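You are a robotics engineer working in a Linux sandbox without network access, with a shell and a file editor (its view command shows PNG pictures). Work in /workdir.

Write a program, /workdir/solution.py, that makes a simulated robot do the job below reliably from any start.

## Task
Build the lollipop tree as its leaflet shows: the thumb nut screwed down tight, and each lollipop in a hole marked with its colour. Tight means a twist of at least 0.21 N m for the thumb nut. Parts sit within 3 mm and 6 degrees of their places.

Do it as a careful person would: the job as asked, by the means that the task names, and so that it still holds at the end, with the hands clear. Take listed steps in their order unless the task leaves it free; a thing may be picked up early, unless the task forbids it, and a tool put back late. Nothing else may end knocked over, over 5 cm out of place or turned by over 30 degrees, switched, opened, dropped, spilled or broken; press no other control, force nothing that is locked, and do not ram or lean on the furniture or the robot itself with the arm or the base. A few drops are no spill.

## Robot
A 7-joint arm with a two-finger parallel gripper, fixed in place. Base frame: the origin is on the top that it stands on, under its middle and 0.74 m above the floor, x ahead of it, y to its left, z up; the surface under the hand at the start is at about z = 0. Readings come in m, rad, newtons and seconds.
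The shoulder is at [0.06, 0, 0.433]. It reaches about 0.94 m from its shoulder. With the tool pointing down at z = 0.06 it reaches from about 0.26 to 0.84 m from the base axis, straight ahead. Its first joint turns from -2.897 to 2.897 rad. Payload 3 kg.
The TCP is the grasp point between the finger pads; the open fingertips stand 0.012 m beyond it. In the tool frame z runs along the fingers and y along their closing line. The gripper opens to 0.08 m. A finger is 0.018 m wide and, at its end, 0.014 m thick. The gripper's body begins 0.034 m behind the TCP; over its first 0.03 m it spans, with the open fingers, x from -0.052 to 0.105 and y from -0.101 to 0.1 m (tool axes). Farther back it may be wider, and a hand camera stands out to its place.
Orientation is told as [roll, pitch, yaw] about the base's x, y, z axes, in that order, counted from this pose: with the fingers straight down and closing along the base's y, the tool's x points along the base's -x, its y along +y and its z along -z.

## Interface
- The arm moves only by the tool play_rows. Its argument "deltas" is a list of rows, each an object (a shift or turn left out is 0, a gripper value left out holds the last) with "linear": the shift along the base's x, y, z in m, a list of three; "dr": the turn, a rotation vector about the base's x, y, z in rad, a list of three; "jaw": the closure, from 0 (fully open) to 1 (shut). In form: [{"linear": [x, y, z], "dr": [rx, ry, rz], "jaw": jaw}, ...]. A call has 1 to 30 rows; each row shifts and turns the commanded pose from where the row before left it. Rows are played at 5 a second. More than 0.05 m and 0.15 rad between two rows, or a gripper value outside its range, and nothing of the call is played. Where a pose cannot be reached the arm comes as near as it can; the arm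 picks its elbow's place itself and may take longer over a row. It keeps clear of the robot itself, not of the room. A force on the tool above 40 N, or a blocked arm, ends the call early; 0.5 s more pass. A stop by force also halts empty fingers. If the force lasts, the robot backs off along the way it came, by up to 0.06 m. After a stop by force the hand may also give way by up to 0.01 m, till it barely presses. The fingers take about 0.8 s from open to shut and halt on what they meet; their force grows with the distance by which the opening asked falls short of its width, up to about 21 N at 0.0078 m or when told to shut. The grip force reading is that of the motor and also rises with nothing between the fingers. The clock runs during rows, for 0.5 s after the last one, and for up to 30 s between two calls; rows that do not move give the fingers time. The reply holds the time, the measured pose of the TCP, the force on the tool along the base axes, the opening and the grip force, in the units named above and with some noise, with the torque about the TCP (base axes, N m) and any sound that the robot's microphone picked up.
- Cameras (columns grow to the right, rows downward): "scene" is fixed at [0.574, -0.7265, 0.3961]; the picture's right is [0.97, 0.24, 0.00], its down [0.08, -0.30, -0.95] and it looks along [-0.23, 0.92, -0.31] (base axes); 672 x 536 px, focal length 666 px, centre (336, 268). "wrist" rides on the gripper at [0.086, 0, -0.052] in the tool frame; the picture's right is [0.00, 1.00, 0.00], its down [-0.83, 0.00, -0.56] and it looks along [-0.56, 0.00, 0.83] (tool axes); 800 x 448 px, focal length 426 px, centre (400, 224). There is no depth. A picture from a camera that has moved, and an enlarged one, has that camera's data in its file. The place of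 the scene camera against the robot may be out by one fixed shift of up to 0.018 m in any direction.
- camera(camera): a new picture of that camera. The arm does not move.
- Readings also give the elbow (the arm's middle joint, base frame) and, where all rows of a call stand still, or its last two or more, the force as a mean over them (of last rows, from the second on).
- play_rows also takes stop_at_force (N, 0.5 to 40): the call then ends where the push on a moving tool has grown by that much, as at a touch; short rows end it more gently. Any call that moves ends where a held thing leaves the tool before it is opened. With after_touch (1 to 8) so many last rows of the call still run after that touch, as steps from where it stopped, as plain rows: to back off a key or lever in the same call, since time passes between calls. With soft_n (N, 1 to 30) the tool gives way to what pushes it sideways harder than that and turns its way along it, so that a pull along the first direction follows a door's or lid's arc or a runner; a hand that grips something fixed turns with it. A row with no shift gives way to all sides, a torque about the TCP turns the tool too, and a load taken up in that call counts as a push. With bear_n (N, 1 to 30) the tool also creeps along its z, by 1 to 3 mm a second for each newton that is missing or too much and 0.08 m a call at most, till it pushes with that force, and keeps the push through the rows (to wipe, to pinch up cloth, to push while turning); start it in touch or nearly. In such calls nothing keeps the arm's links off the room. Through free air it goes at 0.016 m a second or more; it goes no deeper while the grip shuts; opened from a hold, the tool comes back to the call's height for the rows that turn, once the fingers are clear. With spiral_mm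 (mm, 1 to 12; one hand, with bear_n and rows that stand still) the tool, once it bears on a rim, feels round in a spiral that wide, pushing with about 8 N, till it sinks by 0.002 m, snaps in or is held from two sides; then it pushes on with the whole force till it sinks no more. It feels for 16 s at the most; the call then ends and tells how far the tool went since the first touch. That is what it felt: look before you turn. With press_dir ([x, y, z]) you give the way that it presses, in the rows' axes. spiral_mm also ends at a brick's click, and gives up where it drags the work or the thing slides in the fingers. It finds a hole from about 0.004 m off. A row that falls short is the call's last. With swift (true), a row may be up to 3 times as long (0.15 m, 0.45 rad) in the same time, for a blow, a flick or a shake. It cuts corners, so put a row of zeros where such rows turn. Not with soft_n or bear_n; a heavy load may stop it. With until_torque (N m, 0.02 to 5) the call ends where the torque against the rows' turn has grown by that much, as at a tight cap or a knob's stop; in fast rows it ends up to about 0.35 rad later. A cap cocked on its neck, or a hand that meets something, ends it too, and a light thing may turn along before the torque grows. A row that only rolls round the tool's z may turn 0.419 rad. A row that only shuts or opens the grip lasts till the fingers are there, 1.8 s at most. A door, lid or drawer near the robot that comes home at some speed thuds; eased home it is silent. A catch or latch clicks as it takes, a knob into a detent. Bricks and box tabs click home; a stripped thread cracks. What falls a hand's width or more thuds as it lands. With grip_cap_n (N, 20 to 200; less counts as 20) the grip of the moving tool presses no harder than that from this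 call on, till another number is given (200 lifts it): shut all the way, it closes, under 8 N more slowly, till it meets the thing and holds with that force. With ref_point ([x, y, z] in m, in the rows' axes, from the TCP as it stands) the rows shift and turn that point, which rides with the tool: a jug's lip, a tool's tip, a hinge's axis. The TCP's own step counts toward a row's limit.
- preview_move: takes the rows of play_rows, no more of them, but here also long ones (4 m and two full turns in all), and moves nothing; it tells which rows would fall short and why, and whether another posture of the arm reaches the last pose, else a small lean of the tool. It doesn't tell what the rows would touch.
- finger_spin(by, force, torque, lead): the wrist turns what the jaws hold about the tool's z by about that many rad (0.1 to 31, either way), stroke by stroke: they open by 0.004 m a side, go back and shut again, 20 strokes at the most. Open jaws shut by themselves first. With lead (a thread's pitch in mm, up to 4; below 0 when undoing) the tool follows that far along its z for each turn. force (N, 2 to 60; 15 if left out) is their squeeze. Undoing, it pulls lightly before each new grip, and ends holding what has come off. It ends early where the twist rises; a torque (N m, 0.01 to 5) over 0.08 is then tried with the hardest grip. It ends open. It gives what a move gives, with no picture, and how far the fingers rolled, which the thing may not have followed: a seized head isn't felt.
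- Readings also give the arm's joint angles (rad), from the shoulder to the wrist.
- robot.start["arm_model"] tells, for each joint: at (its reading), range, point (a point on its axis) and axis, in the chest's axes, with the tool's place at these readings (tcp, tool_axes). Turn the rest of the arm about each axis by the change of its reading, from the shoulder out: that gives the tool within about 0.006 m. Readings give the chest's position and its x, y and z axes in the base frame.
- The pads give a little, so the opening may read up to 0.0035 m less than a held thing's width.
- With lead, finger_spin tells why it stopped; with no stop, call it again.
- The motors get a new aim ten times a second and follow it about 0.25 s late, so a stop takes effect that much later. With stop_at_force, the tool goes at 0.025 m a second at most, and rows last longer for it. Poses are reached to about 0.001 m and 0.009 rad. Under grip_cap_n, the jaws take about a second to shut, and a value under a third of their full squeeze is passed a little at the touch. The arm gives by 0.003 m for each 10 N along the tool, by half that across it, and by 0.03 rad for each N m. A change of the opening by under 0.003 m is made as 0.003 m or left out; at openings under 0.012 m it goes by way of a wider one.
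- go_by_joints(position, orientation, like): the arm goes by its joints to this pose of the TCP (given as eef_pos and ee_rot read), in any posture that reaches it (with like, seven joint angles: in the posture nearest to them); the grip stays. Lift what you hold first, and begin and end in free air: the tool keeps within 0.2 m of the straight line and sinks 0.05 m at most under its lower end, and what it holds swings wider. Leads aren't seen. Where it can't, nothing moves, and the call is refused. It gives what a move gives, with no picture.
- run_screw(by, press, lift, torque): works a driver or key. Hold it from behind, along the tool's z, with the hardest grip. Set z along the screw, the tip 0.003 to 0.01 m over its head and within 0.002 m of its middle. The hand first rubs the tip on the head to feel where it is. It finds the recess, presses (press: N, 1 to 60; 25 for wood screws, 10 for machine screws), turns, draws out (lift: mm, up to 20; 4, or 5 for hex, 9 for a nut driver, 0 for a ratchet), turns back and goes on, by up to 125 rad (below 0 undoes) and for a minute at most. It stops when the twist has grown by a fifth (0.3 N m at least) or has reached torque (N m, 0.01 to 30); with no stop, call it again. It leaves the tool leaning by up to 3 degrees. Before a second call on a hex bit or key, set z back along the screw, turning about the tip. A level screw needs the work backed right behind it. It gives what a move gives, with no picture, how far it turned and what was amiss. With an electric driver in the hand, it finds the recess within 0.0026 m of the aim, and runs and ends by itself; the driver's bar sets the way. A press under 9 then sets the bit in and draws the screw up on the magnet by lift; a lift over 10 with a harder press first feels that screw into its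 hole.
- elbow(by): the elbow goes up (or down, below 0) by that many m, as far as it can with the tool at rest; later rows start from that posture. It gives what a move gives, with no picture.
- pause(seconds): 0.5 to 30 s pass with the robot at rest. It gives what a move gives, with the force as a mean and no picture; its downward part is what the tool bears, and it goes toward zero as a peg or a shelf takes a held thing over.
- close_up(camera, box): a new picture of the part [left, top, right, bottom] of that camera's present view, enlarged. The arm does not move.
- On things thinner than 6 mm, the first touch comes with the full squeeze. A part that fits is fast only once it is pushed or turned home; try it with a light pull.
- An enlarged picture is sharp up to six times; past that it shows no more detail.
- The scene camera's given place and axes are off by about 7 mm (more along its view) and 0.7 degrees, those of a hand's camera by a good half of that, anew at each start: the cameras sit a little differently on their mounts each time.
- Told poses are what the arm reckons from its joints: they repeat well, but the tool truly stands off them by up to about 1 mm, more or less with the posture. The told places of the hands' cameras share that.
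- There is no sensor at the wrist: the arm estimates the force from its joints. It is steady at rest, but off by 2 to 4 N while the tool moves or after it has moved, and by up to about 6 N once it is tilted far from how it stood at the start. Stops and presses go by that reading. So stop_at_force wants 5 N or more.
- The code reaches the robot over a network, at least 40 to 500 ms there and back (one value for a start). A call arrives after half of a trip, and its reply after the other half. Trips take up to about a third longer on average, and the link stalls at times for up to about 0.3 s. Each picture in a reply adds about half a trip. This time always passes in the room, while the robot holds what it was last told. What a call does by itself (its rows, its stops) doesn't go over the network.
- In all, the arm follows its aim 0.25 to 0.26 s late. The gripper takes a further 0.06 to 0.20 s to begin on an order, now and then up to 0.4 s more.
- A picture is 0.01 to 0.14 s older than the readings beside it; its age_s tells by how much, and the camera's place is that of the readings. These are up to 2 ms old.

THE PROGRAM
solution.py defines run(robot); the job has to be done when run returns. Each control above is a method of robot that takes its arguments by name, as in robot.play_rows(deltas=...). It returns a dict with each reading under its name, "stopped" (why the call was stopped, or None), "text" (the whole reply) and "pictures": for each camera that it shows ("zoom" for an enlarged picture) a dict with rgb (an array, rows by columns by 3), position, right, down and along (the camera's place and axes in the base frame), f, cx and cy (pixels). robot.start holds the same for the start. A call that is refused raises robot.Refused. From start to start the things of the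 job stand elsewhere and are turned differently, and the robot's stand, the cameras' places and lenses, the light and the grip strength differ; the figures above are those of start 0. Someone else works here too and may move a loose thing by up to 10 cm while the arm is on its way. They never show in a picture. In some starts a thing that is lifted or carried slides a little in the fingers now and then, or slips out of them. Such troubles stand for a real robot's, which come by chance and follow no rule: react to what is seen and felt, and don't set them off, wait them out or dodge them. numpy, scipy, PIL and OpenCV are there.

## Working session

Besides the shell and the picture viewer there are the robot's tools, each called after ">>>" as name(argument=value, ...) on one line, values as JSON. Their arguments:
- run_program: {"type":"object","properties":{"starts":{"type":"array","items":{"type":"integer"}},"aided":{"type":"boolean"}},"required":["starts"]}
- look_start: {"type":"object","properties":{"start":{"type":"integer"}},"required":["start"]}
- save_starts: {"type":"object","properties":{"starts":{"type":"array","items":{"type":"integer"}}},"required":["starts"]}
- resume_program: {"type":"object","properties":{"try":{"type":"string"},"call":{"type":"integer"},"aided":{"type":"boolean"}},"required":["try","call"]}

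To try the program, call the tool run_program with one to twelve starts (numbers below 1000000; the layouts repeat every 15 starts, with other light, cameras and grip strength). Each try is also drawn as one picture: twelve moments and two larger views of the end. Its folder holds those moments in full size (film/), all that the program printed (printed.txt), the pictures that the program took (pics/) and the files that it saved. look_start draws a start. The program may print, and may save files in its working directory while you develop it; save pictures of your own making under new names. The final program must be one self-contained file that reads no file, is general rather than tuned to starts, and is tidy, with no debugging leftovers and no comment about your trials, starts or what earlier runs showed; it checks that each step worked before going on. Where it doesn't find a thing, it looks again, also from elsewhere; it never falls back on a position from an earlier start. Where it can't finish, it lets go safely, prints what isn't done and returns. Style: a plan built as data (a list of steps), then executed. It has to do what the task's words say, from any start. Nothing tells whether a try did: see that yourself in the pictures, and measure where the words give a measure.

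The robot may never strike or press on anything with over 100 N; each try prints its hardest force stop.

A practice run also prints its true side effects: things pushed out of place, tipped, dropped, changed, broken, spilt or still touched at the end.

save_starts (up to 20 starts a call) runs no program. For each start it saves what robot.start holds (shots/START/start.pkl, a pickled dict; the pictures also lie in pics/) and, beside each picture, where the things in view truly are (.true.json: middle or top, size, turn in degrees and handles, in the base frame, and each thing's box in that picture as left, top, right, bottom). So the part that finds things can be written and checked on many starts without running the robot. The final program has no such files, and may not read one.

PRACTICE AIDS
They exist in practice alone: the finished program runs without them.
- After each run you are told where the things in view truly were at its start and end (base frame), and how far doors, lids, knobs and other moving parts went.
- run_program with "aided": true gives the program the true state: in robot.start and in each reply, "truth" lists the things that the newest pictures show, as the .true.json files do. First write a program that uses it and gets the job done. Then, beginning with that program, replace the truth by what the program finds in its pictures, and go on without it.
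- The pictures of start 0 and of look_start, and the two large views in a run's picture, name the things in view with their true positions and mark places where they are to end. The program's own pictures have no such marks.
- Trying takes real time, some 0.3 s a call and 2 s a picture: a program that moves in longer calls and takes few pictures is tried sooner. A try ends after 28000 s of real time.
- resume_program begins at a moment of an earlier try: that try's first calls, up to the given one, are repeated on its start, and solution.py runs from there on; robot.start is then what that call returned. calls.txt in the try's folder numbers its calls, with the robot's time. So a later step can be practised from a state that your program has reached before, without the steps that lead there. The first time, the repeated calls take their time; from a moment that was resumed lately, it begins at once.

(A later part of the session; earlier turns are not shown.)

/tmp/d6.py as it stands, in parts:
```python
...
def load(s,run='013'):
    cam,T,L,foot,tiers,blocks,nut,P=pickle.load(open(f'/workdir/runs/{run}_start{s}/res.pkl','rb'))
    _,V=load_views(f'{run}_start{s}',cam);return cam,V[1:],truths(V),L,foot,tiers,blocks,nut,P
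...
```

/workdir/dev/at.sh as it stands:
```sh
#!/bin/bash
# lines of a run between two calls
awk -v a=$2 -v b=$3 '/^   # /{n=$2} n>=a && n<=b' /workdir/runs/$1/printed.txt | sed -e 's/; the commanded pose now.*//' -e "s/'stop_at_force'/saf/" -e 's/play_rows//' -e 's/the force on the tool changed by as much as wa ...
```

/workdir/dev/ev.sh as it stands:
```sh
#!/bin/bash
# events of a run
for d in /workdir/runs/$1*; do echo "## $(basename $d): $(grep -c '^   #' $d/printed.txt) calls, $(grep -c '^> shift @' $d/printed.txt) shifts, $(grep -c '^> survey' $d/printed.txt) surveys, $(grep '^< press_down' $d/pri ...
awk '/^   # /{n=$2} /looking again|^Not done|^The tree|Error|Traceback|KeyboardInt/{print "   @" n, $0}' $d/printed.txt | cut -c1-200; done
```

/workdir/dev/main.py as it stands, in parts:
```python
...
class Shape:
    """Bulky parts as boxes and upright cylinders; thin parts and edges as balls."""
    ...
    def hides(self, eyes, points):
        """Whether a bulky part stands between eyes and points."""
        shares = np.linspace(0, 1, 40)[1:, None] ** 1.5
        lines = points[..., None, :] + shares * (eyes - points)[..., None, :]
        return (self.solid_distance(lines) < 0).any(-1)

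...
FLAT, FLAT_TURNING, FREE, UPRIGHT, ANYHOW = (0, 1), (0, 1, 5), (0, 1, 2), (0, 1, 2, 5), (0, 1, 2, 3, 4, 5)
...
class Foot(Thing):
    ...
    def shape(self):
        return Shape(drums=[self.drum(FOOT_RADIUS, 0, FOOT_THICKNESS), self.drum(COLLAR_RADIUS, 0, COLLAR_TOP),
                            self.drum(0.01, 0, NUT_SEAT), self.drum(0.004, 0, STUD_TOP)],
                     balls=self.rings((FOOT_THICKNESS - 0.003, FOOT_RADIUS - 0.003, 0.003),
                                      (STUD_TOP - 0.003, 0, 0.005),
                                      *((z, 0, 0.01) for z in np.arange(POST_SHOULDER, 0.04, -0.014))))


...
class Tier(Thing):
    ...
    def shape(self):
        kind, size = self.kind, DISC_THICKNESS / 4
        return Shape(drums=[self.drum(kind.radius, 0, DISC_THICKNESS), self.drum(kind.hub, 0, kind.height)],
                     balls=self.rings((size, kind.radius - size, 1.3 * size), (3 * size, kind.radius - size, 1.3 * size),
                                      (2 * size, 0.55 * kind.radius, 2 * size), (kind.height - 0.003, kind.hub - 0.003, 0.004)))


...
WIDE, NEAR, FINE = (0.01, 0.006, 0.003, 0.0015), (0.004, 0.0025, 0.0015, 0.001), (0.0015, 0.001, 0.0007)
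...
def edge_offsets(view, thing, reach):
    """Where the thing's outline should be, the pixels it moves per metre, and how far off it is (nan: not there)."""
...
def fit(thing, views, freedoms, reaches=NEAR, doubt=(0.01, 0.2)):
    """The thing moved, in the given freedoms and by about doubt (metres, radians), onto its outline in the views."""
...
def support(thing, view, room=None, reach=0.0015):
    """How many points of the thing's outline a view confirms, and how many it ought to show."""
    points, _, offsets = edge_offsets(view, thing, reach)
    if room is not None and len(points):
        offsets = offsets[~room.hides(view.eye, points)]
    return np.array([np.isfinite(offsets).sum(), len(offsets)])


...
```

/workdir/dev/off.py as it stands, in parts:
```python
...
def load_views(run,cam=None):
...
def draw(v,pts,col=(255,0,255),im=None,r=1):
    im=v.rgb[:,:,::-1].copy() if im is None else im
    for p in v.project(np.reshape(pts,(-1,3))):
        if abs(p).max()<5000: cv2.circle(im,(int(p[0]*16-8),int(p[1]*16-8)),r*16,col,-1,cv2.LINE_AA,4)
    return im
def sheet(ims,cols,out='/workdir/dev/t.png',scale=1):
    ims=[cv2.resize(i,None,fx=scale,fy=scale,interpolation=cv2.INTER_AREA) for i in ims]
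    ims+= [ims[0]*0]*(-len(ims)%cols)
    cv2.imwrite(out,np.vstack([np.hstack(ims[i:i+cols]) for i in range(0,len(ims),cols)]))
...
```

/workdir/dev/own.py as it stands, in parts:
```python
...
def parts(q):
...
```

>>> run_program(starts=[30,32,33,39])

```text
start 30: the program ran to its end; ended at 1155 s after 551 calls; force stops 1, the hardest at 40 N; side effects: none; picture: runs/021_start30/film.png
truly, at the start (base frame, m): lollipop tree foot middle [0.272, 0.173, 0.079], turned -45.0 degrees; large tier middle [0.064, 0.315, 0.03], turned -45.0 degrees; small tier middle [0.203, -0.059, 0.025], turned -157.0 degrees; red lollipop middle [0.632, -0.08, 0.008], turned 28.0 degrees; yellow lollipop middle [0.344, 0.286, 0.008], turned -159.0 degrees; red lollipop middle [0.345, -0.156, 0.008], turned -81.0 degrees; yellow lollipop middle [0.51, -0.15, 0.008], turned 44.0 degrees; red lollipop middle [0.394, 0.211, 0.008], turned 43.0 degrees; yellow lollipop middle [0.489, 0.144, 0.008], turned 15.0 degrees; red lollipop middle [0.177, 0.521, 0.008], turned -8.0 degrees; yellow lollipop middle [0.349, -0.064, 0.008], turned 78.0 degrees; green lollipop middle [0.677, 0.106, 0.008], turned -80.0 degrees; green lollipop middle [0.442, -0.105, 0.008], turned -7.0 degrees; green lollipop middle [0.56, 0.087, 0.008], turned 175.0 degrees; green lollipop middle [0.484, 0.208, 0.011], turned -75.0 degrees; thumb nut middle [0.262, 0.029, 0.013], turned 29.0 degrees
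truly, at the end (base frame, m): lollipop tree foot middle [0.346, 0.207, 0.079], turned 12.0 degrees; large tier middle [0.346, 0.207, 0.065], turned 11.0 degrees; small tier middle [0.346, 0.207, 0.12], turned -168.0 degrees; red lollipop middle [0.424, 0.221, 0.085], turned -30.0 degrees; yellow lollipop middle [0.41, 0.164, 0.085], turned -37.0 degrees; red lollipop middle [0.33, 0.285, 0.085], turned 104.0 degrees; yellow lollipop middle [0.39, 0.273, 0.085], turned 75.0 degrees; red lollipop middle [0.362, 0.13, 0.085], turned -76.0 degrees; yellow lollipop middle [0.303, 0.141, 0.085], turned -91.0 degrees; red lollipop middle [0.269, 0.194, 0.085], turned 157.0 degrees; yellow lollipop middle [0.283, 0.252, 0.085], turned 112.0 degrees; green lollipop middle [0.379, 0.184, 0.145], turned -8.0 degrees; green lollipop middle [0.326, 0.177, 0.145], turned -121.0 degrees; green lollipop middle [0.369, 0.24, 0.145], turned 60.0 degrees; green lollipop middle [0.313, 0.229, 0.145], turned 96.0 degrees; thumb nut middle [0.346, 0.207, 0.158], turned 12.0 degrees
.2968 0.2462] F [ 0.5 -1.5 -0.2] g 0.0418 
   # 531 camera
> look_again @531 yellow [0.3894 0.2719 0.1189]>[ 0.  0. -1.]
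< look_again yellow [0.3894 0.2719 0.1189]>[ 0.  0. -1.] 0.0s
===== the tree looked over @531
> abandon @531
> survey @531
   # 532 go_by_joints {} t1130 [0.3812 0.2836 0.2863] F [ 1.6 -2.   1.7] g 0.0418 
   # 533 go_by_joints {} t1132 [0.3658 0.271  0.3221] F [ 0.6 -2.6 -1.1] g 0.0418 
   # 534 go_by_joints {} t1134 [0.3431 0.2601 0.348 ] F [ 0.8 -1.4 -0.6] g 0.0418 
   # 535 camera
   # 536 go_by_joints {} t1136 [0.6046 0.0551 0.3484] F [0.9 0.3 0.1] g 0.0418 
   # 537 camera
   # 538 go_by_joints {} t1138 [ 0.542  -0.1496  0.3319] F [-0.2  0.2  1.3] g 0.0418 
   # 539 go_by_joints {} t1140 [ 0.4523 -0.2165  0.3485] F [ 0. -1.  1.] g 0.0418 
   # 540 camera
   # 541 go_by_joints {} t1142 [0.2784 0.017  0.3376] F [ 0.4 -0.6  1.1] g 0.0418 
   # 542 camera
   # 543 go_by_joints {} t1144 [0.2776 0.0167 0.3977] F [0.3 0.7 2.4] g 0.0418 
   # 544 go_by_joints {} t1146 [0.1864 0.1567 0.2898] F [-0.3 -4.3  1.2] g 0.0418 
   # 545 go_by_joints {} t1148 [-0.0751  0.309   0.3476] F [ 3.2  1.  -1.4] g 0.0418 
   # 546 camera
   # 547 go_by_joints {} t1150 [0.0397 0.3056 0.2742] F [ 1.3 -2.5 -1.5] g 0.0418 
   # 548 go_by_joints {} t1152 [0.1376 0.5215 0.3481] F [ 0.9 -1.8  1.5] g 0.0418 
   # 549 camera
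   # 550 go_by_joints {} t1155 [0.3759 0.1779 0.4487] F [ 2.  -1.2  0.6] g 0.0418 
   # 551 camera
< survey  3.5s
      foot [0.3472 0.2075 0.    ] yaw11.4 tilt0.0
      large tier [0.3472 0.2075 0.035 ] yaw11.4 tilt0.0
      small tier [0.3472 0.2075 0.095 ] yaw11.4 tilt0.0
      wide block [0.493  0.0386 0.    ] yaw-45.1 tilt0.0
      long block [0.2127 0.4106 0.    ] yaw-45.0 tilt0.0
      red [0.4276 0.2207 0.119 ]>[-0.061  0.024 -0.998]
      yellow [0.3919 0.2754 0.119 ]>[-0.026 -0.047 -0.999]
      red [0.3301 0.287  0.119 ]>[ 0.024 -0.05  -0.998]
      yellow [0.2838 0.2534 0.119 ]>[-0.008 -0.041 -0.999]
      red [0.2685 0.1947 0.119 ]>[ 0.04  -0.029 -0.999]
      yellow [0.3028 0.1392 0.119 ]>[ 0.022  0.052 -0.998]
      red [0.3636 0.1288 0.119 ]>[-0.015  0.04  -0.999]
      yellow [0.4109 0.1642 0.119 ]>[ 0.006  0.008 -1.   ]
      green [0.3722 0.2411 0.179 ]>[-0.048 -0.025 -0.999]
      green [0.3117 0.2305 0.179 ]>[ 0.049 -0.024 -0.999]
      green [0.3279 0.1786 0.179 ]>[-0.022 -0.034 -0.999]
      green [0.3817 0.1828 0.179 ]>[-0.035  0.045 -0.998]
      nut [0.3472 0.2075 0.1455] yaw0.0 tilt0.0
> abandon @551
The tree is built.

start 32: the program ran to its end; ended at 1384 s after 669 calls; force stops 0; side effects: none; picture: runs/021_start32/film.png
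truly, at the start (base frame, m): lollipop tree foot middle [0.282, -0.206, 0.079], turned -92.0 degrees; large tier middle [0.243, 0.0, 0.03], turned -86.0 degrees; small tier middle [0.068, -0.19, 0.025], turned 150.0 degrees; red lollipop middle [0.491, -0.568, 0.008], turned -101.0 degrees; yellow lollipop middle [0.376, 0.187, 0.009], turned 62.0 degrees; red lollipop middle [0.05, -0.489, 0.008], turned -78.0 degrees; yellow lollipop middle [0.124, -0.342, 0.008], turned -39.0 degrees; red lollipop middle [0.312, -0.316, 0.008], turned 49.0 degrees; yellow lollipop middle [0.19, -0.341, 0.008], turned -47.0 degrees; red lollipop middle [0.447, 0.073, 0.008], turned 36.0 degrees; yellow lollipop middle [0.35, -0.66, 0.008], turned 179.0 degrees; green lollipop middle [0.177, -0.473, 0.008], turned 24.0 degrees; green lollipop middle [0.259, -0.402, 0.009], turned 52.0 degrees; green lollipop middle [0.431, -0.444, 0.009], turned -83.0 degrees; green lollipop middle [0.416, -0.219, 0.009], turned 146.0 degrees; thumb nut middle [0.022, -0.323, 0.013], turned 121.0 degrees
truly, at the end (base frame, m): lollipop tree foot middle [0.301, -0.283, 0.079], turned -66.0 degrees; large tier middle [0.301, -0.283, 0.065], turned -66.0 degrees; small tier middle [0.301, -0.283, 0.12], turned -157.0 degrees; red lollipop middle [0.372, -0.25, 0.085], turned 45.0 degrees; yellow lollipop middle [0.274, -0.356, 0.085], turned -96.0 degrees; red lollipop middle [0.229, -0.315, 0.085], turned -157.0 degrees; yellow lollipop middle [0.33, -0.208, 0.085], turned 8.0 degrees; red lollipop middle [0.27, -0.214, 0.085], turned 105.0 degrees; yellow lollipop middle [0.227, -0.255, 0.085], turned -165.0 degrees; red lollipop middle [0.33, -0.355, 0.085], turned -104.0 degrees; yellow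 lollipop middle [0.374, -0.312, 0.085], turned -30.0 degrees; green lollipop middle [0.338, -0.298, 0.145], turned -45.0 degrees; green lollipop middle [0.286, -0.32, 0.145], turned -127.0 degrees; green lollipop middle [0.317, -0.245, 0.145], turned 41.0 degrees; green lollipop middle [0.264, -0.269, 0.145], turned 135.0 degrees; thumb nut middle [0.301, -0.283, 0.158], turned -162.0 degrees
2  0.1192]>[ 0.  0. -1.]
< look_again yellow [ 0.3727 -0.3118  0.1172]>[ 0.  0. -1.] 0.1s
===== the tree looked over @649
> abandon @649
   # 650 play_rows {'rows': 7} t1353 [ 0.4071 -0.3449  0.3383] F [ 1.6 -0.1 -0.8] g 0.0419 
> survey @650
   # 651 go_by_joints {} t1356 [ 0.3834 -0.3113  0.3566] F [-0.5 -2.1  0.4] g 0.0419 
   # 652 go_by_joints {} t1358 [ 0.3759 -0.2076  0.3488] F [-0.2 -2.4 -0.4] g 0.0419 
   # 653 camera
   # 654 go_by_joints {} t1361 [ 0.4152 -0.538   0.3483] F [ 0.8  0.1 -1.3] g 0.0419 
   # 655 camera
   # 656 go_by_joints {} t1363 [ 0.2245 -0.6489  0.3374] F [ 0.7 -3.   1.2] g 0.0419 
   # 657 go_by_joints {} t1366 [ 0.1151 -0.6221  0.3485] F [1.9 0.8 0.3] g 0.0419 
   # 658 camera
   # 659 go_by_joints {} t1369 [ 0.1259 -0.4839  0.3825] F [ 2.8 -0.8 -1.4] g 0.0419 
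   # 660 go_by_joints {} t1371 [ 0.116  -0.2914  0.348 ] F [ 3.5 -1.4  0.4] g 0.0419 
   # 661 camera
   # 662 go_by_joints {} t1374 [ 0.3115 -0.1189  0.3237] F [ 0.3 -2.5  0. ] g 0.0419 
   # 663 go_by_joints {} t1376 [0.2902 0.123  0.3009] F [-0.2 -4.1 -0.8] g 0.0419 
   # 664 camera
   # 665 go_by_joints {} t1378 [0.4166 0.1219 0.3484] F [-1.3 -1.5 -1.6] g 0.0419 
   # 666 camera
   # 667 go_by_joints {} t1381 [ 0.421  -0.122   0.3862] F [ 1.8  0.8 -1.7] g 0.0419 
   # 668 go_by_joints {} t1383 [ 0.301  -0.3252  0.4487] F [ 5.1  0.6 -0.3] g 0.0419 
   # 669 camera
< survey  6.1s
      foot [ 0.3019 -0.283   0.    ] yaw-66.3 tilt0.0
      large tier [ 0.3019 -0.283   0.035 ] yaw-66.3 tilt0.0
      small tier [ 0.3019 -0.283   0.095 ] yaw-66.3 tilt0.0
      wide block [ 0.3261 -0.4707  0.    ] yaw-90.1 tilt0.0
      long block [ 0.3932 -0.0099  0.    ] yaw-89.3 tilt0.0
      red [ 0.3297 -0.3569  0.119 ]>[ 0.038  0.042 -0.998]
      yellow [ 0.3766 -0.3146  0.119 ]>[-0.036  0.045 -0.998]
      red [ 0.3743 -0.249   0.119 ]>[-0.024 -0.038 -0.999]
      yellow [ 0.3311 -0.2066  0.119 ]>[-0.015 -0.057 -0.998]
      red [ 0.2707 -0.2164  0.119 ]>[ 0.003  0.048 -0.999]
      yellow [ 0.2256 -0.255   0.119 ]>[ 0.056  0.    -0.998]
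      red [ 0.2287 -0.3159  0.119 ]>[ 0.033  0.024 -0.999]
      yellow [ 0.2755 -0.3583  0.119 ]>[-0.019  0.045 -0.999]
      green [ 0.341  -0.2994  0.179 ]>[-0.046  0.032 -0.998]
      green [ 0.3184 -0.2438  0.179 ]>[-0.033 -0.047 -0.998]
      green [ 0.2629 -0.2698  0.179 ]>[ 0.044  0.008 -0.999]
      green [ 0.2869 -0.3225  0.179 ]>[ 0.015  0.051 -0.999]
      nut [ 0.3019 -0.283   0.1456] yaw0.0 tilt0.0
> abandon @669
The tree is built.

start 33: the program ran to its end; ended at 1067 s after 523 calls; force stops 0; side effects: none; picture: runs/021_start33/film.png
truly, at the start (base frame, m): lollipop tree foot middle [0.317, -0.159, 0.079], turned 35.0 degrees; large tier middle [0.244, 0.176, 0.03], turned -45.0 degrees; small tier middle [0.506, -0.278, 0.025], turned -118.0 degrees; red lollipop middle [0.513, -0.049, 0.009], turned -94.0 degrees; yellow lollipop middle [0.17, 0.371, 0.009], turned -104.0 degrees; red lollipop middle [0.526, 0.156, 0.008], turned 68.0 degrees; yellow lollipop middle [0.622, 0.021, 0.008], turned 74.0 degrees; red lollipop middle [0.374, 0.079, 0.008], turned -24.0 degrees; yellow lollipop middle [0.781, -0.092, 0.008], turned -177.0 degrees; red lollipop middle [0.422, 0.032, 0.008], turned 112.0 degrees; yellow lollipop middle [0.432, -0.051, 0.008], turned -95.0 degrees; green lollipop middle [0.79, -0.205, 0.008], turned -163.0 degrees; green lollipop middle [0.495, 0.111, 0.008], turned 34.0 degrees; green lollipop middle [0.681, -0.259, 0.008], turned -28.0 degrees; green lollipop middle [0.487, 0.007, 0.008], turned 57.0 degrees; thumb nut middle [0.271, -0.028, 0.013], turned 75.0 degrees
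truly, at the end (base frame, m): lollipop tree foot middle [0.436, -0.16, 0.079], turned 87.0 degrees; large tier middle [0.436, -0.16, 0.065], turned -3.0 degrees; small tier middle [0.437, -0.16, 0.12], turned -3.0 degrees; red lollipop middle [0.441, -0.084, 0.085], turned 112.0 degrees; yellow lollipop middle [0.378, -0.213, 0.085], turned -128.0 degrees; red lollipop middle [0.514, -0.167, 0.085], turned -7.0 degrees; yellow lollipop middle [0.489, -0.218, 0.085], turned -82.0 degrees; red lollipop middle [0.429, -0.237, 0.085], turned -18.0 degrees; yellow lollipop middle [0.493, -0.109, 0.085], turned 75.0 degrees; red lollipop middle [0.357, -0.156, 0.085], turned -141.0 degrees; yellow lollipop middle [0.384, -0.105, 0.085], turned 128.0 degrees; green lollipop middle [0.465, -0.137, 0.145], turned 67.0 degrees; green lollipop middle [0.462, -0.192, 0.145], turned -46.0 degrees; green lollipop middle [0.412, -0.133, 0.145], turned 113.0 degrees; green lollipop middle [0.407, -0.185, 0.145], turned -96.0 degrees; thumb nut middle [0.436, -0.16, 0.158], turned -165.0 degrees
.47} t1039 [ 0.49   -0.2239  0.1216] F [-1.5 -1.1 -1.6] g 0.0417 
   # 504 play_rows {'rows': 4} t1040 [ 0.507  -0.2664  0.1756] F [-2.8 -1.5 -0.6] g 0.0417 
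   # 505 camera
> look_again @505 yellow [ 0.4869 -0.2186  0.1191]>[ 0.  0. -1.]
< look_again yellow [ 0.4887 -0.217   0.118 ]>[ 0.  0. -1.] 0.0s
===== the tree looked over @505
> abandon @505
   # 506 play_rows {'rows': 7} t1043 [ 0.5068 -0.2655  0.3355] F [-1.4 -1.7  0.5] g 0.0417 
> survey @506
   # 507 go_by_joints {} t1045 [ 0.5496 -0.2883  0.3484] F [1. 0. 1.] g 0.0417 
   # 508 camera
   # 509 go_by_joints {} t1048 [ 0.436  -0.2525  0.3318] F [-0.6 -1.1 -0.1] g 0.0417 
   # 510 go_by_joints {} t1050 [ 0.3577 -0.1249  0.3487] F [ 0.1  0.1 -0.8] g 0.0417 
   # 511 camera
   # 512 go_by_joints {} t1052 [0.3628 0.0321 0.3145] F [ 0.2 -1.5 -2.2] g 0.0417 
   # 513 go_by_joints {} t1054 [0.296  0.169  0.2855] F [ 0.3 -0.6  0.1] g 0.0417 
   # 514 camera
   # 515 go_by_joints {} t1057 [0.2779 0.3802 0.3482] F [2.3 0.  0.5] g 0.0417 
   # 516 camera
   # 517 go_by_joints {} t1060 [0.4831 0.1178 0.3483] F [1.  2.4 1.3] g 0.0417 
   # 518 camera
   # 519 go_by_joints {} t1062 [ 0.7444 -0.0873  0.3473] F [ 0.5  0.8 -0.6] g 0.0417 
   # 520 camera
   # 521 go_by_joints {} t1065 [ 0.6031 -0.2176  0.386 ] F [1.  0.2 0.5] g 0.0417 
   # 522 go_by_joints {} t1067 [ 0.4657 -0.1912  0.4479] F [-0.9 -1.4  0.9] g 0.0417 
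   # 523 camera
      foot [ 0.4357 -0.1603  0.    ] yaw-3.5 tilt0.0
      large tier [ 0.4357 -0.1603  0.035 ] yaw-3.5 tilt0.0
      small tier [ 0.4357 -0.1603  0.095 ] yaw-3.5 tilt0.0
      wide block [ 0.6326 -0.103   0.    ] yaw-45.0 tilt0.0
      long block [0.3533 0.2691 0.    ] yaw-45.1 tilt0.0
      red [ 0.5145 -0.1682  0.119 ]>[-0.023  0.041 -0.999]
      yellow [ 0.4933 -0.1088  0.119 ]>[ 0.    -0.005 -1.   ]
      red [ 0.4407 -0.0851  0.119 ]>[-0.004  0.021 -1.   ]
      yellow [ 0.383 -0.107  0.119]>[ 0.02   0.054 -0.998]
      red [ 0.3541 -0.1567  0.119 ]>[ 0.059  0.013 -0.998]
      yellow [ 0.3763 -0.2153  0.119 ]>[ 0.022  0.049 -0.999]
      red [ 0.4268 -0.2378  0.119 ]>[ 0.053  0.008 -0.999]
      yellow [ 0.4902 -0.2183  0.119 ]>[-0.042  0.004 -0.999]
      green [ 0.4651 -0.1385  0.179 ]>[-0.012  0.043 -0.999]
      green [ 0.4114 -0.1345  0.179 ]>[-0.012  0.033 -0.999]
      green [ 0.4063 -0.1854  0.179 ]>[ 0.012 -0.001 -1.   ]
      green [ 0.4612 -0.1947  0.179 ]>[-0.003  0.074 -0.997]
      nut [ 0.4357 -0.1603  0.1445] yaw0.0 tilt0.0
> abandon @523
The tree is built.

start 39: the program ran to its end; ended at 1088 s after 539 calls; force stops 0; side effects: none; picture: runs/021_start39/film.png
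truly, at the start (base frame, m): lollipop tree foot middle [0.303, -0.22, 0.079], turned 81.0 degrees; large tier middle [0.25, -0.03, 0.03], turned -91.0 degrees; small tier middle [0.113, -0.38, 0.025], turned 77.0 degrees; red lollipop middle [0.363, -0.65, 0.008], turned -84.0 degrees; yellow lollipop middle [0.476, 0.134, 0.008], turned 55.0 degrees; red lollipop middle [0.491, -0.396, 0.009], turned -50.0 degrees; yellow lollipop middle [0.479, -0.22, 0.008], turned -36.0 degrees; red lollipop middle [0.094, -0.248, 0.008], turned -175.0 degrees; yellow lollipop middle [0.198, -0.185, 0.008], turned -107.0 degrees; red lollipop middle [0.35, 0.12, 0.009], turned -136.0 degrees; yellow lollipop middle [0.411, -0.323, 0.008], turned -95.0 degrees; green lollipop middle [0.492, -0.451, 0.047], turned -25.0 degrees; green lollipop middle [0.223, -0.585, 0.009], turned -95.0 degrees; green lollipop middle [0.24, -0.332, 0.008], turned -48.0 degrees; green lollipop middle [0.408, -0.264, 0.008], turned -70.0 degrees; thumb nut middle [0.098, -0.524, 0.013], turned -156.0 degrees
truly, at the end (base frame, m): lollipop tree foot middle [0.341, -0.265, 0.079], turned 112.0 degrees; large tier middle [0.341, -0.264, 0.065], turned -68.0 degrees; small tier middle [0.341, -0.264, 0.12], turned 111.0 degrees; red lollipop middle [0.37, -0.338, 0.085], turned -75.0 degrees; yellow lollipop middle [0.412, -0.297, 0.085], turned -52.0 degrees; red lollipop middle [0.414, -0.235, 0.085], turned -12.0 degrees; yellow lollipop middle [0.311, -0.337, 0.085], turned -90.0 degrees; red lollipop middle [0.314, -0.19, 0.085], turned 97.0 degrees; yellow lollipop middle [0.372, -0.192, 0.085], turned 60.0 degrees; red lollipop middle [0.269, -0.294, 0.085], turned 58.0 degrees; yellow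 lollipop middle [0.269, -0.234, 0.085], turned -165.0 degrees; green lollipop middle [0.378, -0.282, 0.145], turned -173.0 degrees; green lollipop middle [0.327, -0.301, 0.145], turned -97.0 degrees; green lollipop middle [0.358, -0.228, 0.145], turned 15.0 degrees; green lollipop middle [0.304, -0.249, 0.145], turned -166.0 degrees; thumb nut middle [0.341, -0.265, 0.158], turned -26.0 degrees
49  0.1202]>[ 0.  0. -1.]
   # 520 play_rows {'rows': 1, 'jaw': 0.47} t1060 [ 0.4158 -0.3014  0.1232] F [-0.5  0.7  0. ] g 0.0425 
   # 521 play_rows {'rows': 8} t1062 [ 0.4536 -0.3443  0.2337] F [-1.4  1.2  0.9] g 0.0425 
   # 522 camera
> look_again @522 yellow [ 0.412  -0.2949  0.1202]>[ 0.  0. -1.]
< look_again yellow [ 0.4122 -0.2974  0.1192]>[ 0.  0. -1.] 0.0s
===== the tree looked over @522
> abandon @522
> survey @522
   # 523 go_by_joints {} t1066 [ 0.426  -0.2071  0.3478] F [-0.5 -0.2  2.2] g 0.0425 
   # 524 camera
   # 525 go_by_joints {} t1068 [ 0.4646 -0.5382  0.3484] F [ 0.7 -0.7  0. ] g 0.0425 
   # 526 camera
   # 527 go_by_joints {} t1070 [ 0.2071 -0.5796  0.3479] F [-0.4  1.1  0.8] g 0.0425 
   # 528 camera
   # 529 go_by_joints {} t1073 [ 0.1611 -0.5052  0.3352] F [-1.4  0.5  1.5] g 0.0425 
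   # 530 go_by_joints {} t1075 [ 0.1479 -0.4028  0.3306] F [-1.3 -0.1  0.3] g 0.0425 
   # 531 go_by_joints {} t1077 [ 0.1649 -0.2909  0.3483] F [-1.3  0.6  1.7] g 0.0425 
   # 532 camera
   # 533 go_by_joints {} t1079 [ 0.3128 -0.0778  0.3455] F [-0.2  1.5  0.8] g 0.0425 
   # 534 go_by_joints {} t1082 [0.2467 0.1176 0.339 ] F [0.5 0.2 0.7] g 0.0425 
   # 535 camera
   # 536 go_by_joints {} t1084 [0.4668 0.1224 0.3482] F [-0.4  1.6  0.6] g 0.0425 
   # 537 camera
   # 538 go_by_joints {} t1088 [ 0.3413 -0.306   0.4484] F [-2.1 -0.3  0.2] g 0.0425 
   # 539 camera
      foot [ 0.3416 -0.2643  0.    ] yaw-68.5 tilt0.0
      large tier [ 0.3416 -0.2643  0.035 ] yaw-68.5 tilt0.0
      small tier [ 0.3416 -0.2643  0.095 ] yaw-68.5 tilt0.0
      wide block [ 0.3752 -0.4703  0.    ] yaw-89.9 tilt0.0
      long block [ 0.4404 -0.009   0.    ] yaw-90.0 tilt0.0
      red [ 0.3708 -0.3398  0.119 ]>[-0.012  0.049 -0.999]
      yellow [ 0.4131 -0.2984  0.119 ]>[-0.011  0.043 -0.999]
      red [ 0.4161 -0.2328  0.119 ]>[-0.036 -0.04  -0.999]
      yellow [ 0.371  -0.1902  0.119 ]>[ 0.015 -0.043 -0.999]
      red [ 0.3142 -0.1874  0.119 ]>[-0.011 -0.065 -0.998]
      yellow [ 0.2679 -0.2344  0.119 ]>[ 0.037  0.01  -0.999]
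      red [ 0.268  -0.2945  0.119 ]>[ 0.024  0.025 -0.999]
      yellow [ 0.3122 -0.3392  0.119 ]>[-0.016  0.054 -0.998]
      green [ 0.3804 -0.283   0.179 ]>[-0.049  0.045 -0.998]
      green [ 0.3601 -0.2269  0.179 ]>[-0.042 -0.032 -0.999]
      green [ 0.3024 -0.2498  0.179 ]>[ 0.053  0.008 -0.999]
      green [ 0.3279 -0.3029  0.179 ]>[-0.018  0.046 -0.999]
      nut [ 0.3416 -0.2643  0.1459] yaw0.0 tilt0.0
> abandon @539
The tree is built.
```

```bash
cd /workdir; dev/ev.sh 021; grep -h "passed its limit\|out of reach\|sound\|thud" runs/021_*/printed.txt | cut -c1-260; grep -h "finger_spin\|slide_foot\|find_post" runs/021_*/printed.txt | cut -c1-260 | sed -e "s/{'by.*25}//"
```

```text
## 021_start30: 551 calls, 9 shifts, 4 surveys, 7 misses
   @99 the foot within reach: the arm was stopped on its way; looking again
   @181 the thumb nut tight: the large tier is not where it was; looking again
   @551 The tree is built.
## 021_start32: 669 calls, 7 shifts, 7 surveys, 8 misses
   @163 the thumb nut tight: the large tier is not where it was; looking again
   @224 green lollipop 2 in its hole: the small tier is not where it was; looking again
   @455 yellow lollipop 2 in its hole: the large tier is not where it was; looking again
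   @493 yellow lollipop 2 in its hole: the large tier is not where it was; looking again
   @532 yellow lollipop 2 in its hole: the large tier is not where it was; looking again
   @669 The tree is built.
## 021_start33: 523 calls, 8 shifts, 4 surveys, 1 misses
   @63 the foot within reach: the hand met something on its way in; looking again
   @182 the thumb nut tight: the large tier is not where it was; looking again
   @523 The tree is built.
## 021_start39: 539 calls, 6 shifts, 4 surveys, 5 misses
   @117 the large tier on the post: the hand was stopped on its way out; looking again
   @209 the thumb nut tight: the large tier is not where it was; looking again
   @539 The tree is built.
   # 99 go_by_joints {} t209 [0.3387 0.2288 0.1656] F [3.5 3.1 0.5] g 0.0418 stopped: the force on the tool passed its limit at 40 N (the readings are from after the stop); the commanded pose is now the measured one
   # 62 play_rows {'stop_at_force': 8, 'rows': 8} t128 [ 0.3191 -0.1805  0.1615] F [-0.8 -0.9  1. ] g 0.0391 out of reach, approached as far as the arm can: row 6 (row 6: the arm would meet the robot's body; short by 0.022 m and 0.0 rad)
   # 63 play_rows {'stop_at_force': 8, 'rows': 3} t129 [ 0.3188 -0.1786  0.1614] F [ 0.9 -0.9  0.1] g 0.0391 out of reach, approached as far as the arm can: row 1 (row 1: the arm would meet the robot's body; short by 0.021 m and 0.0 rad)
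> find_post @94 foot [0.273  0.1735 0.    ] yaw-44.9 tilt0.0
< find_post post [0.2729 0.1732 0.    ] yaw45.1 tilt0.0 0.0s
> slide_foot @94 foot [0.3529 0.1732 0.    ] yaw45.1 tilt0.0
> find_post @122 foot [0.3479 0.2076 0.    ] yaw-44.9 tilt0.0
< find_post post [0.3476 0.2073 0.    ] yaw45.2 tilt0.0 0.0s
   # 170 finger_spin  t393 [0.3472 0.2077 0.169 ] F [0.  0.5 1.4] g 0.0479 fingers rolled: 15.603 | strokes: 6
   # 174 finger_spin  t459 [0.347  0.2079 0.1658] F [ 1.6 -0.1  1.5] g 0.0472 fingers rolled: 15.603 | strokes: 6
   # 178 finger_spin  t521 [0.3466 0.208  0.1628] F [0.1 0.  0.5] g 0.0472 fingers rolled: 11.502 | strokes: 6 | stopped: the twist at the wrist rose to the torque asked for
   # 203 finger_spin  t572 [0.3467 0.2076 0.1612] F [-0.1  0.2  0.8] g 0.0472 fingers rolled: 0.017 | strokes: 2 | stopped: the twist at the wrist rose to the torque asked for
> find_post @67 foot [ 0.2833 -0.206   0.    ] yaw-90.0 tilt0.0
< find_post post [ 0.2831 -0.2058  0.    ] yaw-2.3 tilt0.0 0.0s
> slide_foot @67 foot [ 0.3038 -0.2831  0.    ] yaw-17.3 tilt0.0
> find_post @105 foot [ 0.304  -0.2837  0.    ] yaw-17.2 tilt0.0
< find_post post [ 0.3036 -0.2835  0.    ] yaw-17.1 tilt0.0 0.0s
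   # 152 finger_spin  t351 [ 0.3018 -0.2847  0.1661] F [ 1.5 -0.2 -1. ] g 0.0482 fingers rolled: 15.603 | strokes: 6
   # 156 finger_spin  t415 [ 0.3019 -0.2844  0.1621] F [ 1.3 -0.3  1.1] g 0.0479 fingers rolled: 15.603 | strokes: 6
   # 160 finger_spin  t461 [ 0.3011 -0.2842  0.1614] F [ 1.8 -1.2 -1.8] g 0.0469 fingers rolled: 6.493 | strokes: 5 | stopped: the twist at the wrist rose to the torque asked for
   # 186 finger_spin  t519 [ 0.3021 -0.2824  0.1611] F [ 0.1  0.  -0.9] g 0.0482 fingers rolled: 0.035 | strokes: 2 | stopped: the twist at the wrist rose to the torque asked for
> find_post @55 foot [ 0.3166 -0.1596  0.    ] yaw-45.2 tilt0.0
< find_post post [ 0.3167 -0.1598  0.    ] yaw34.9 tilt0.0 0.0s
> slide_foot @55 foot [ 0.4367 -0.1598  0.    ] yaw34.9 tilt0.0
> find_post @85 foot [ 0.3164 -0.1597  0.    ] yaw-45.2 tilt0.0
< find_post post [ 0.3166 -0.1599  0.    ] yaw34.9 tilt0.0 0.1s
> slide_foot @85 foot [ 0.4366 -0.1599  0.    ] yaw34.9 tilt0.0
> find_post @126 foot [ 0.437  -0.1601  0.    ] yaw34.9 tilt0.0
< find_post post [ 0.437  -0.1602  0.    ] yaw34.8 tilt0.0 0.0s
   # 171 finger_spin  t374 [ 0.4362 -0.1608  0.1661] F [-1.2 -0.6 -0.1] g 0.0481 fingers rolled: 15.603 | strokes: 6
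   # 175 finger_spin  t438 [ 0.4359 -0.1606  0.1641] F [ 0.5 -1.1 -0.6] g 0.0479 fingers rolled: 15.603 | strokes: 6
   # 179 finger_spin  t477 [ 0.4361 -0.1608  0.1624] F [ 0.1 -2.1  0.5] g 0.0473 fingers rolled: 7.365 | strokes: 4 | stopped: the twist at the wrist rose to the torque asked for
   # 201 finger_spin  t526 [ 0.4359 -0.1614  0.1618] F [ 0.5 -1.7  0.9] g 0.0483 fingers rolled: 0.035 | strokes: 2 | stopped: the twist at the wrist rose to the torque asked for
> find_post @72 foot [ 0.3033 -0.2197  0.    ] yaw-90.2 tilt0.0
< find_post post [ 0.3034 -0.2197  0.    ] yaw-8.3 tilt0.0 0.0s
> slide_foot @72 foot [ 0.3458 -0.2622  0.    ] yaw-8.3 tilt0.0
> find_post @111 foot [ 0.3437 -0.2623  0.    ] yaw-8.3 tilt0.0
< find_post post [ 0.3437 -0.2622  0.    ] yaw-8.2 tilt0.0 0.0s
> find_post @153 foot [ 0.3436 -0.2621  0.    ] yaw-90.2 tilt0.0
< find_post post [ 0.3438 -0.2622  0.    ] yaw-8.3 tilt0.0 0.0s
   # 198 finger_spin  t414 [ 0.3415 -0.2649  0.1665] F [-0.4  0.5  1.5] g 0.0472 fingers rolled: 15.603 | strokes: 6
   # 202 finger_spin  t477 [ 0.3415 -0.2648  0.1632] F [-0.2  1.2 -0.8] g 0.0475 fingers rolled: 15.603 | strokes: 6
   # 206 finger_spin  t524 [ 0.3417 -0.2649  0.1613] F [-0.3  0.1  0.7] g 0.0482 fingers rolled: 7.226 | strokes: 5 | stopped: the twist at the wrist rose to the torque asked for
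   # 232 finger_spin  t580 [ 0.3424 -0.2642  0.1613] F [0.4 1.  0.8] g 0.0479 fingers rolled: 0.035 | strokes: 2 | stopped: the twist at the wrist rose to the torque asked for
```

```bash
cd /workdir; export OMP_NUM_THREADS=1 OPENBLAS_NUM_THREADS=1; dev/at.sh 021_start30 90 100 200; dev/at.sh 021_start39 111 119 250; python3 - <<'E'
import sys; sys.path.insert(0,'/workdir/dev')
from own import *
L=pickle.load(open('runs/021_start30/log.pkl','rb'))
for k in range(96,100):
    n,a,r=L[k]
    if isinstance(r,dict) and 'joint angles' in r: print(k,n,np.array(a.get('like',[0])),np.array(r['joint angles']),np.array(r['ee_rot']))
L=pickle.load(open('runs/021_start33/log.pkl','rb'))
for k in range(59,64):
    n,a,r=L[k]
    if isinstance(r,dict) and 'joint angles' in r: q=np.array(r['joint angles']);print(k,n,q,np.array(r['eef_pos']),parts(q))
E
```

```text
   # 90  {'rows': 4} t185 [-0.1436  0.3407  0.0864] F [-0.8  1.4 -0.8] g 0.0418 
< put_down green [-0.1356  0.3456  0.0129]>[-0.858 -0.495 -0.137] 0.6s
   # 91 camera
> look_again @91 green [-0.1356  0.3456  0.0129]>[-0.858 -0.495 -0.137]
< look_again green [-0.1351  0.3459  0.0129]>[-0.855 -0.501 -0.137] 0.0s
===== room round the foot @91
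===== the foot within reach @91
> measure_post @91
   # 92 go_by_joints {} t188 [0.2582 0.2138 0.2393] F [-0.9  0.4  0.7] g 0.0418 
   # 93 camera
> look_again @93 foot [0.273  0.1738 0.    ] yaw-44.9 tilt0.0
< look_again foot [0.273  0.1735 0.    ] yaw-44.9 tilt0.0 0.0s
   # 94 close_up
> find_post @94 foot [0.273  0.1735 0.    ] yaw-44.9 tilt0.0
< find_post post [0.2729 0.1732 0.    ] yaw45.1 tilt0.0 0.0s
> better_site @94
< better_site foot [0.3529 0.1732 0.    ] yaw45.1 tilt0.0 11.7s
> slide_foot @94 foot [0.3529 0.1732 0.    ] yaw45.1 tilt0.0
> take @94 foot [0.2729 0.1732 0.    ] c0.9 gap40 a180 f0 off[  0   0 128] legs2/1
> approach @94 foot [0.2729 0.1732 0.    ] c0.9 gap40 a180 f0 off[  0   0 128] legs2/1
   # 95  {'rows': 1, 'jaw': 0.5} t201 [0.2581 0.214  0.2393] F [-0.8  0.4  0.5] g 0.0418 
   # 96 go_by_joints {} t203 [0.2504 0.3214 0.2212] F [-0.6  0.6 -0.1] g 0.0418 
   # 97 go_by_joints {} t205 [0.3349 0.3565 0.2193] F [0.  1.3 0.5] g 0.0418 
   # 98 go_by_joints {} t207 [0.3808 0.2829 0.1879] F [ 1.   0.7 -0.3] g 0.0418 
   # 99 go_by_joints {} t209 [0.3387 0.2288 0.1656] F [3.5 3.1 0.5] g 0.0418 stopped: the force on the tool passed its limit at 40 N (the readings are from after the stop); the commanded pose is now t
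the foot within reach: the arm was stopped on its way; looking again
===== the parts found @99
> abandon @99
   # 100  {'rows': 4} t210 [0.3378 0.2288 0.2654] F [ 0.7 -0.5  1.1] g 0.0418 
> survey @100
   # 111 close_up
> find_post @111 foot [ 0.3437 -0.2623  0.    ] yaw-8.3 tilt0.0
< find_post post [ 0.3437 -0.2622  0.    ] yaw-8.2 tilt0.0 0.0s
> better_site @111
===== the large tier on the post @111
> take @111 large tier [ 0.2506 -0.0297  0.    ] c0.4 gap60 a116 f0 off[-43   0  21] legs1/2
> approach @111 large tier [ 0.2506 -0.0297  0.    ] c0.4 gap60 a116 f0 off[-43   0  21] legs1/2
   # 112  {'rows': 1, 'jaw': 0.25} t217 [ 0.3862 -0.27    0.2393] F [ 2.4 -0.8 -0.2] g 0.0601 
   # 113 go_by_joints {} t219 [ 0.3134 -0.0307  0.0785] F [ 0.8  1.9 -0.6] g 0.0601 
   # 114 camera
> look_again @114 large tier [ 0.2506 -0.0297  0.    ] yaw-0.8 tilt0.0
< look_again large tier [ 0.2505 -0.0294  0.    ] yaw-0.7 tilt0.0 0.1s
   # 115  {saf: 8, 'rows': 3} t223 [ 0.2501 -0.0295  0.0484] F [ 1.3  1.1 -0.9] g 0.0601 
< approach large tier [ 0.2505 -0.0294  0.    ] yaw-0.7 tilt0.0 0.1s
   # 116  {'rows': 1, 'jaw': 1.0} t224 [ 0.2504 -0.0295  0.0484] F [ 2.   1.  -0.9] g 0.0353 
   # 117  {'rows': 8} t226 [ 0.3133 -0.0303  0.1124] F [ 1.1  1.2 -0.4] g 0.0 stopped in row 6: the held thing left the tool; the commanded pose is now the measured one
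the large tier on the post: the hand was stopped on its way out; looking again
===== the parts found @117
   # 118  {'rows': 2} t227 [ 0.313  -0.0303  0.1497] F [2.1 2.1 1. ] g 0.0 
> abandon @118
   # 119  {'rows': 7} t229 [ 0.3132 -0.0301  0.3105] F [ 2.2  1.9 -0.8] g 0.0 
> survey @119
96 go_by_joints [ 0.605 -0.015  0.396  2.711  0.304  0.607 -1.045] [ 0.717 -0.014  0.284  2.71   0.302  0.607 -1.042] [ 0.216 -0.019  1.778]
97 go_by_joints [ 0.541  0.125  0.407  2.613  1.101  0.275 -1.596] [ 0.541  0.124  0.41   2.613  1.096  0.272 -1.59 ] [ 0.111 -0.393  1.464]
98 go_by_joints [ 0.476  0.264  0.42   2.516  1.895 -0.058 -2.144] [ 0.511  0.255  0.387  2.527  1.861 -0.045 -2.101] [-0.033 -0.366  1.108]
99 go_by_joints [ 0.412  0.403  0.431  2.418  2.694 -0.388 -2.697] [ 0.429  0.347  0.442  2.463  2.391 -0.272 -2.464] [-0.045 -0.155  0.88 ]
59 go_by_joints [-2.505  0.827  2.192  2.601 -1.52   0.908 -1.791] [ 0.492 -0.212  0.464] {4: [161, 96, 112, 112], 5: [243, 180, 233, 253], 6: [311, 254, 308, 357], 7: [295, 229, 291, 320]}
60 go_by_joints [-2.646  0.984  1.766  2.819 -1.192  1.075 -2.047] [ 0.322 -0.209  0.26 ] {4: [98, 29, 77, 79], 5: [166, 97, 165, 213], 6: [227, 167, 230, 312], 7: [215, 155, 224, 277]}
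62 play_rows [-2.363  0.897  1.339  2.82  -1.543  0.862 -1.817] [ 0.319 -0.18   0.162] {4: [82, 16, 69, 76], 5: [158, 98, 165, 213], 6: [207, 176, 237, 318], 7: [146, 166, 226, 285]}
63 play_rows [-2.361  0.895  1.339  2.824 -1.545  0.862 -1.81 ] [ 0.319 -0.179  0.161] {4: [81, 15, 68, 75], 5: [156, 97, 164, 212], 6: [206, 174, 236, 317], 7: [145, 164, 225, 283]}
```

```bash
cd /workdir; export OMP_NUM_THREADS=1 OPENBLAS_NUM_THREADS=1; dev/at.sh 021_start32 218 224 200 | tail -12;  dev/at.sh 021_start32 450 455 200 | tail -12; cat > /tmp/a.py <<'E'
import sys; sys.path.insert(0,'/workdir/dev')
from off import *
run='021_start32';cam,V=load_views(run);D={v.n:v for v in V};S=pickle.load(open(f'/workdir/runs/{run}/states.pkl','rb'));ims=[]
for n,name in ((224,'small tier'),(455,'large tier'),(493,'large tier'),(532,'large tier')):
    d=pickle.loads([s for s in S if s[0]==n][0][2]);v=D[n];v.camera=d['camera'];v.layers={}
    t=[t for t in d['things'] if t.name==name][0]
    room=sum((x.shape() for x in d['things'] if x is not t),Shape())
    f=fit(t,[v],UPRIGHT,WIDE[1:],(.004,.06))
    pts,_,off=edge_offsets(v,f,.0015);hid=room.hides(v.eye,pts)
    im=draw(v,pts[np.isfinite(off)&~hid],(255,255,0));draw(v,pts[~np.isfinite(off)&~hid],(255,0,255),im);ims.append(im);print(n,support(f,v,room),f.place-t.place,np.degrees(f.yaw-t.yaw))
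sheet(ims,2)
E
python3 /tmp/a.py
```

```text
   # 221 go_by_joints {} t584 [ 0.32   -0.2443  0.2234] F [-0.6 -4.   0.4] g 0.0248 
< carry green [ 0.3148 -0.2478  0.179 ] c0.6 gap42 a55 f0 off[-3  0  5] legs1/1 1.3s
   # 222 camera
   # 223  {saf: 8, 'rows': 1} t586 [ 0.3195 -0.2445  0.2053] F [-0.2 -3.3  0.1] g 0.0248 
   # 224 camera
> find_held_lollipop @224 green [-0.0034  0.0001  0.0047]>[0.824 0.002 0.567]
< find_held_lollipop green [-0.0037  0.0001  0.0045]>[0.83  0.001 0.558] 0.2s
  votes [1.37 1.38]
> follow_tree @224 small tier [ 0.3005 -0.283   0.095 ] yaw-67.2 tilt0.0
> look_again @224 small tier [ 0.3005 -0.283   0.095 ] yaw-67.2 tilt0.0
green lollipop 2 in its hole: the small tier is not where it was; looking again
===== the parts found @224
   # 452 go_by_joints {} t988 [ 0.3307 -0.2061  0.2047] F [-0.9 -1.4 -1.1] g 0.0248 
< carry yellow [ 0.3284 -0.2114  0.119 ] c0.4 gap42 a44 f0 off[-4  0  5] legs1/2 0.4s
   # 453 camera
   # 454  {saf: 8, 'rows': 3} t992 [ 0.3313 -0.2056  0.146 ] F [-1.  -2.8 -1.2] g 0.0248 
   # 455 camera
> find_held_lollipop @455 yellow [-0.0039  0.0001  0.0048]>[ 0.706 -0.     0.708]
< find_held_lollipop yellow [-0.0038  0.0002  0.0049]>[0.706 0.    0.708] 0.2s
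  votes [1.41 1.41]
> follow_tree @455 large tier [ 0.3004 -0.2831  0.035 ] yaw-66.4 tilt0.0
> look_again @455 large tier [ 0.3004 -0.2831  0.035 ] yaw-66.4 tilt0.0
yellow lollipop 2 in its hole: the large tier is not where it was; looking again
===== the parts found @455
224 [28 77] [ 0.0015 -0.0001  0.0002] 0.305147519794072
455 [ 83 171] [0.0012 0.001  0.0002] -0.3301413254606418
493 [ 82 170] [0.0001 0.0007 0.0005] -0.21799545749921387
532 [ 84 170] [0.0001 0.0005 0.0003] -0.22338976751672607
```

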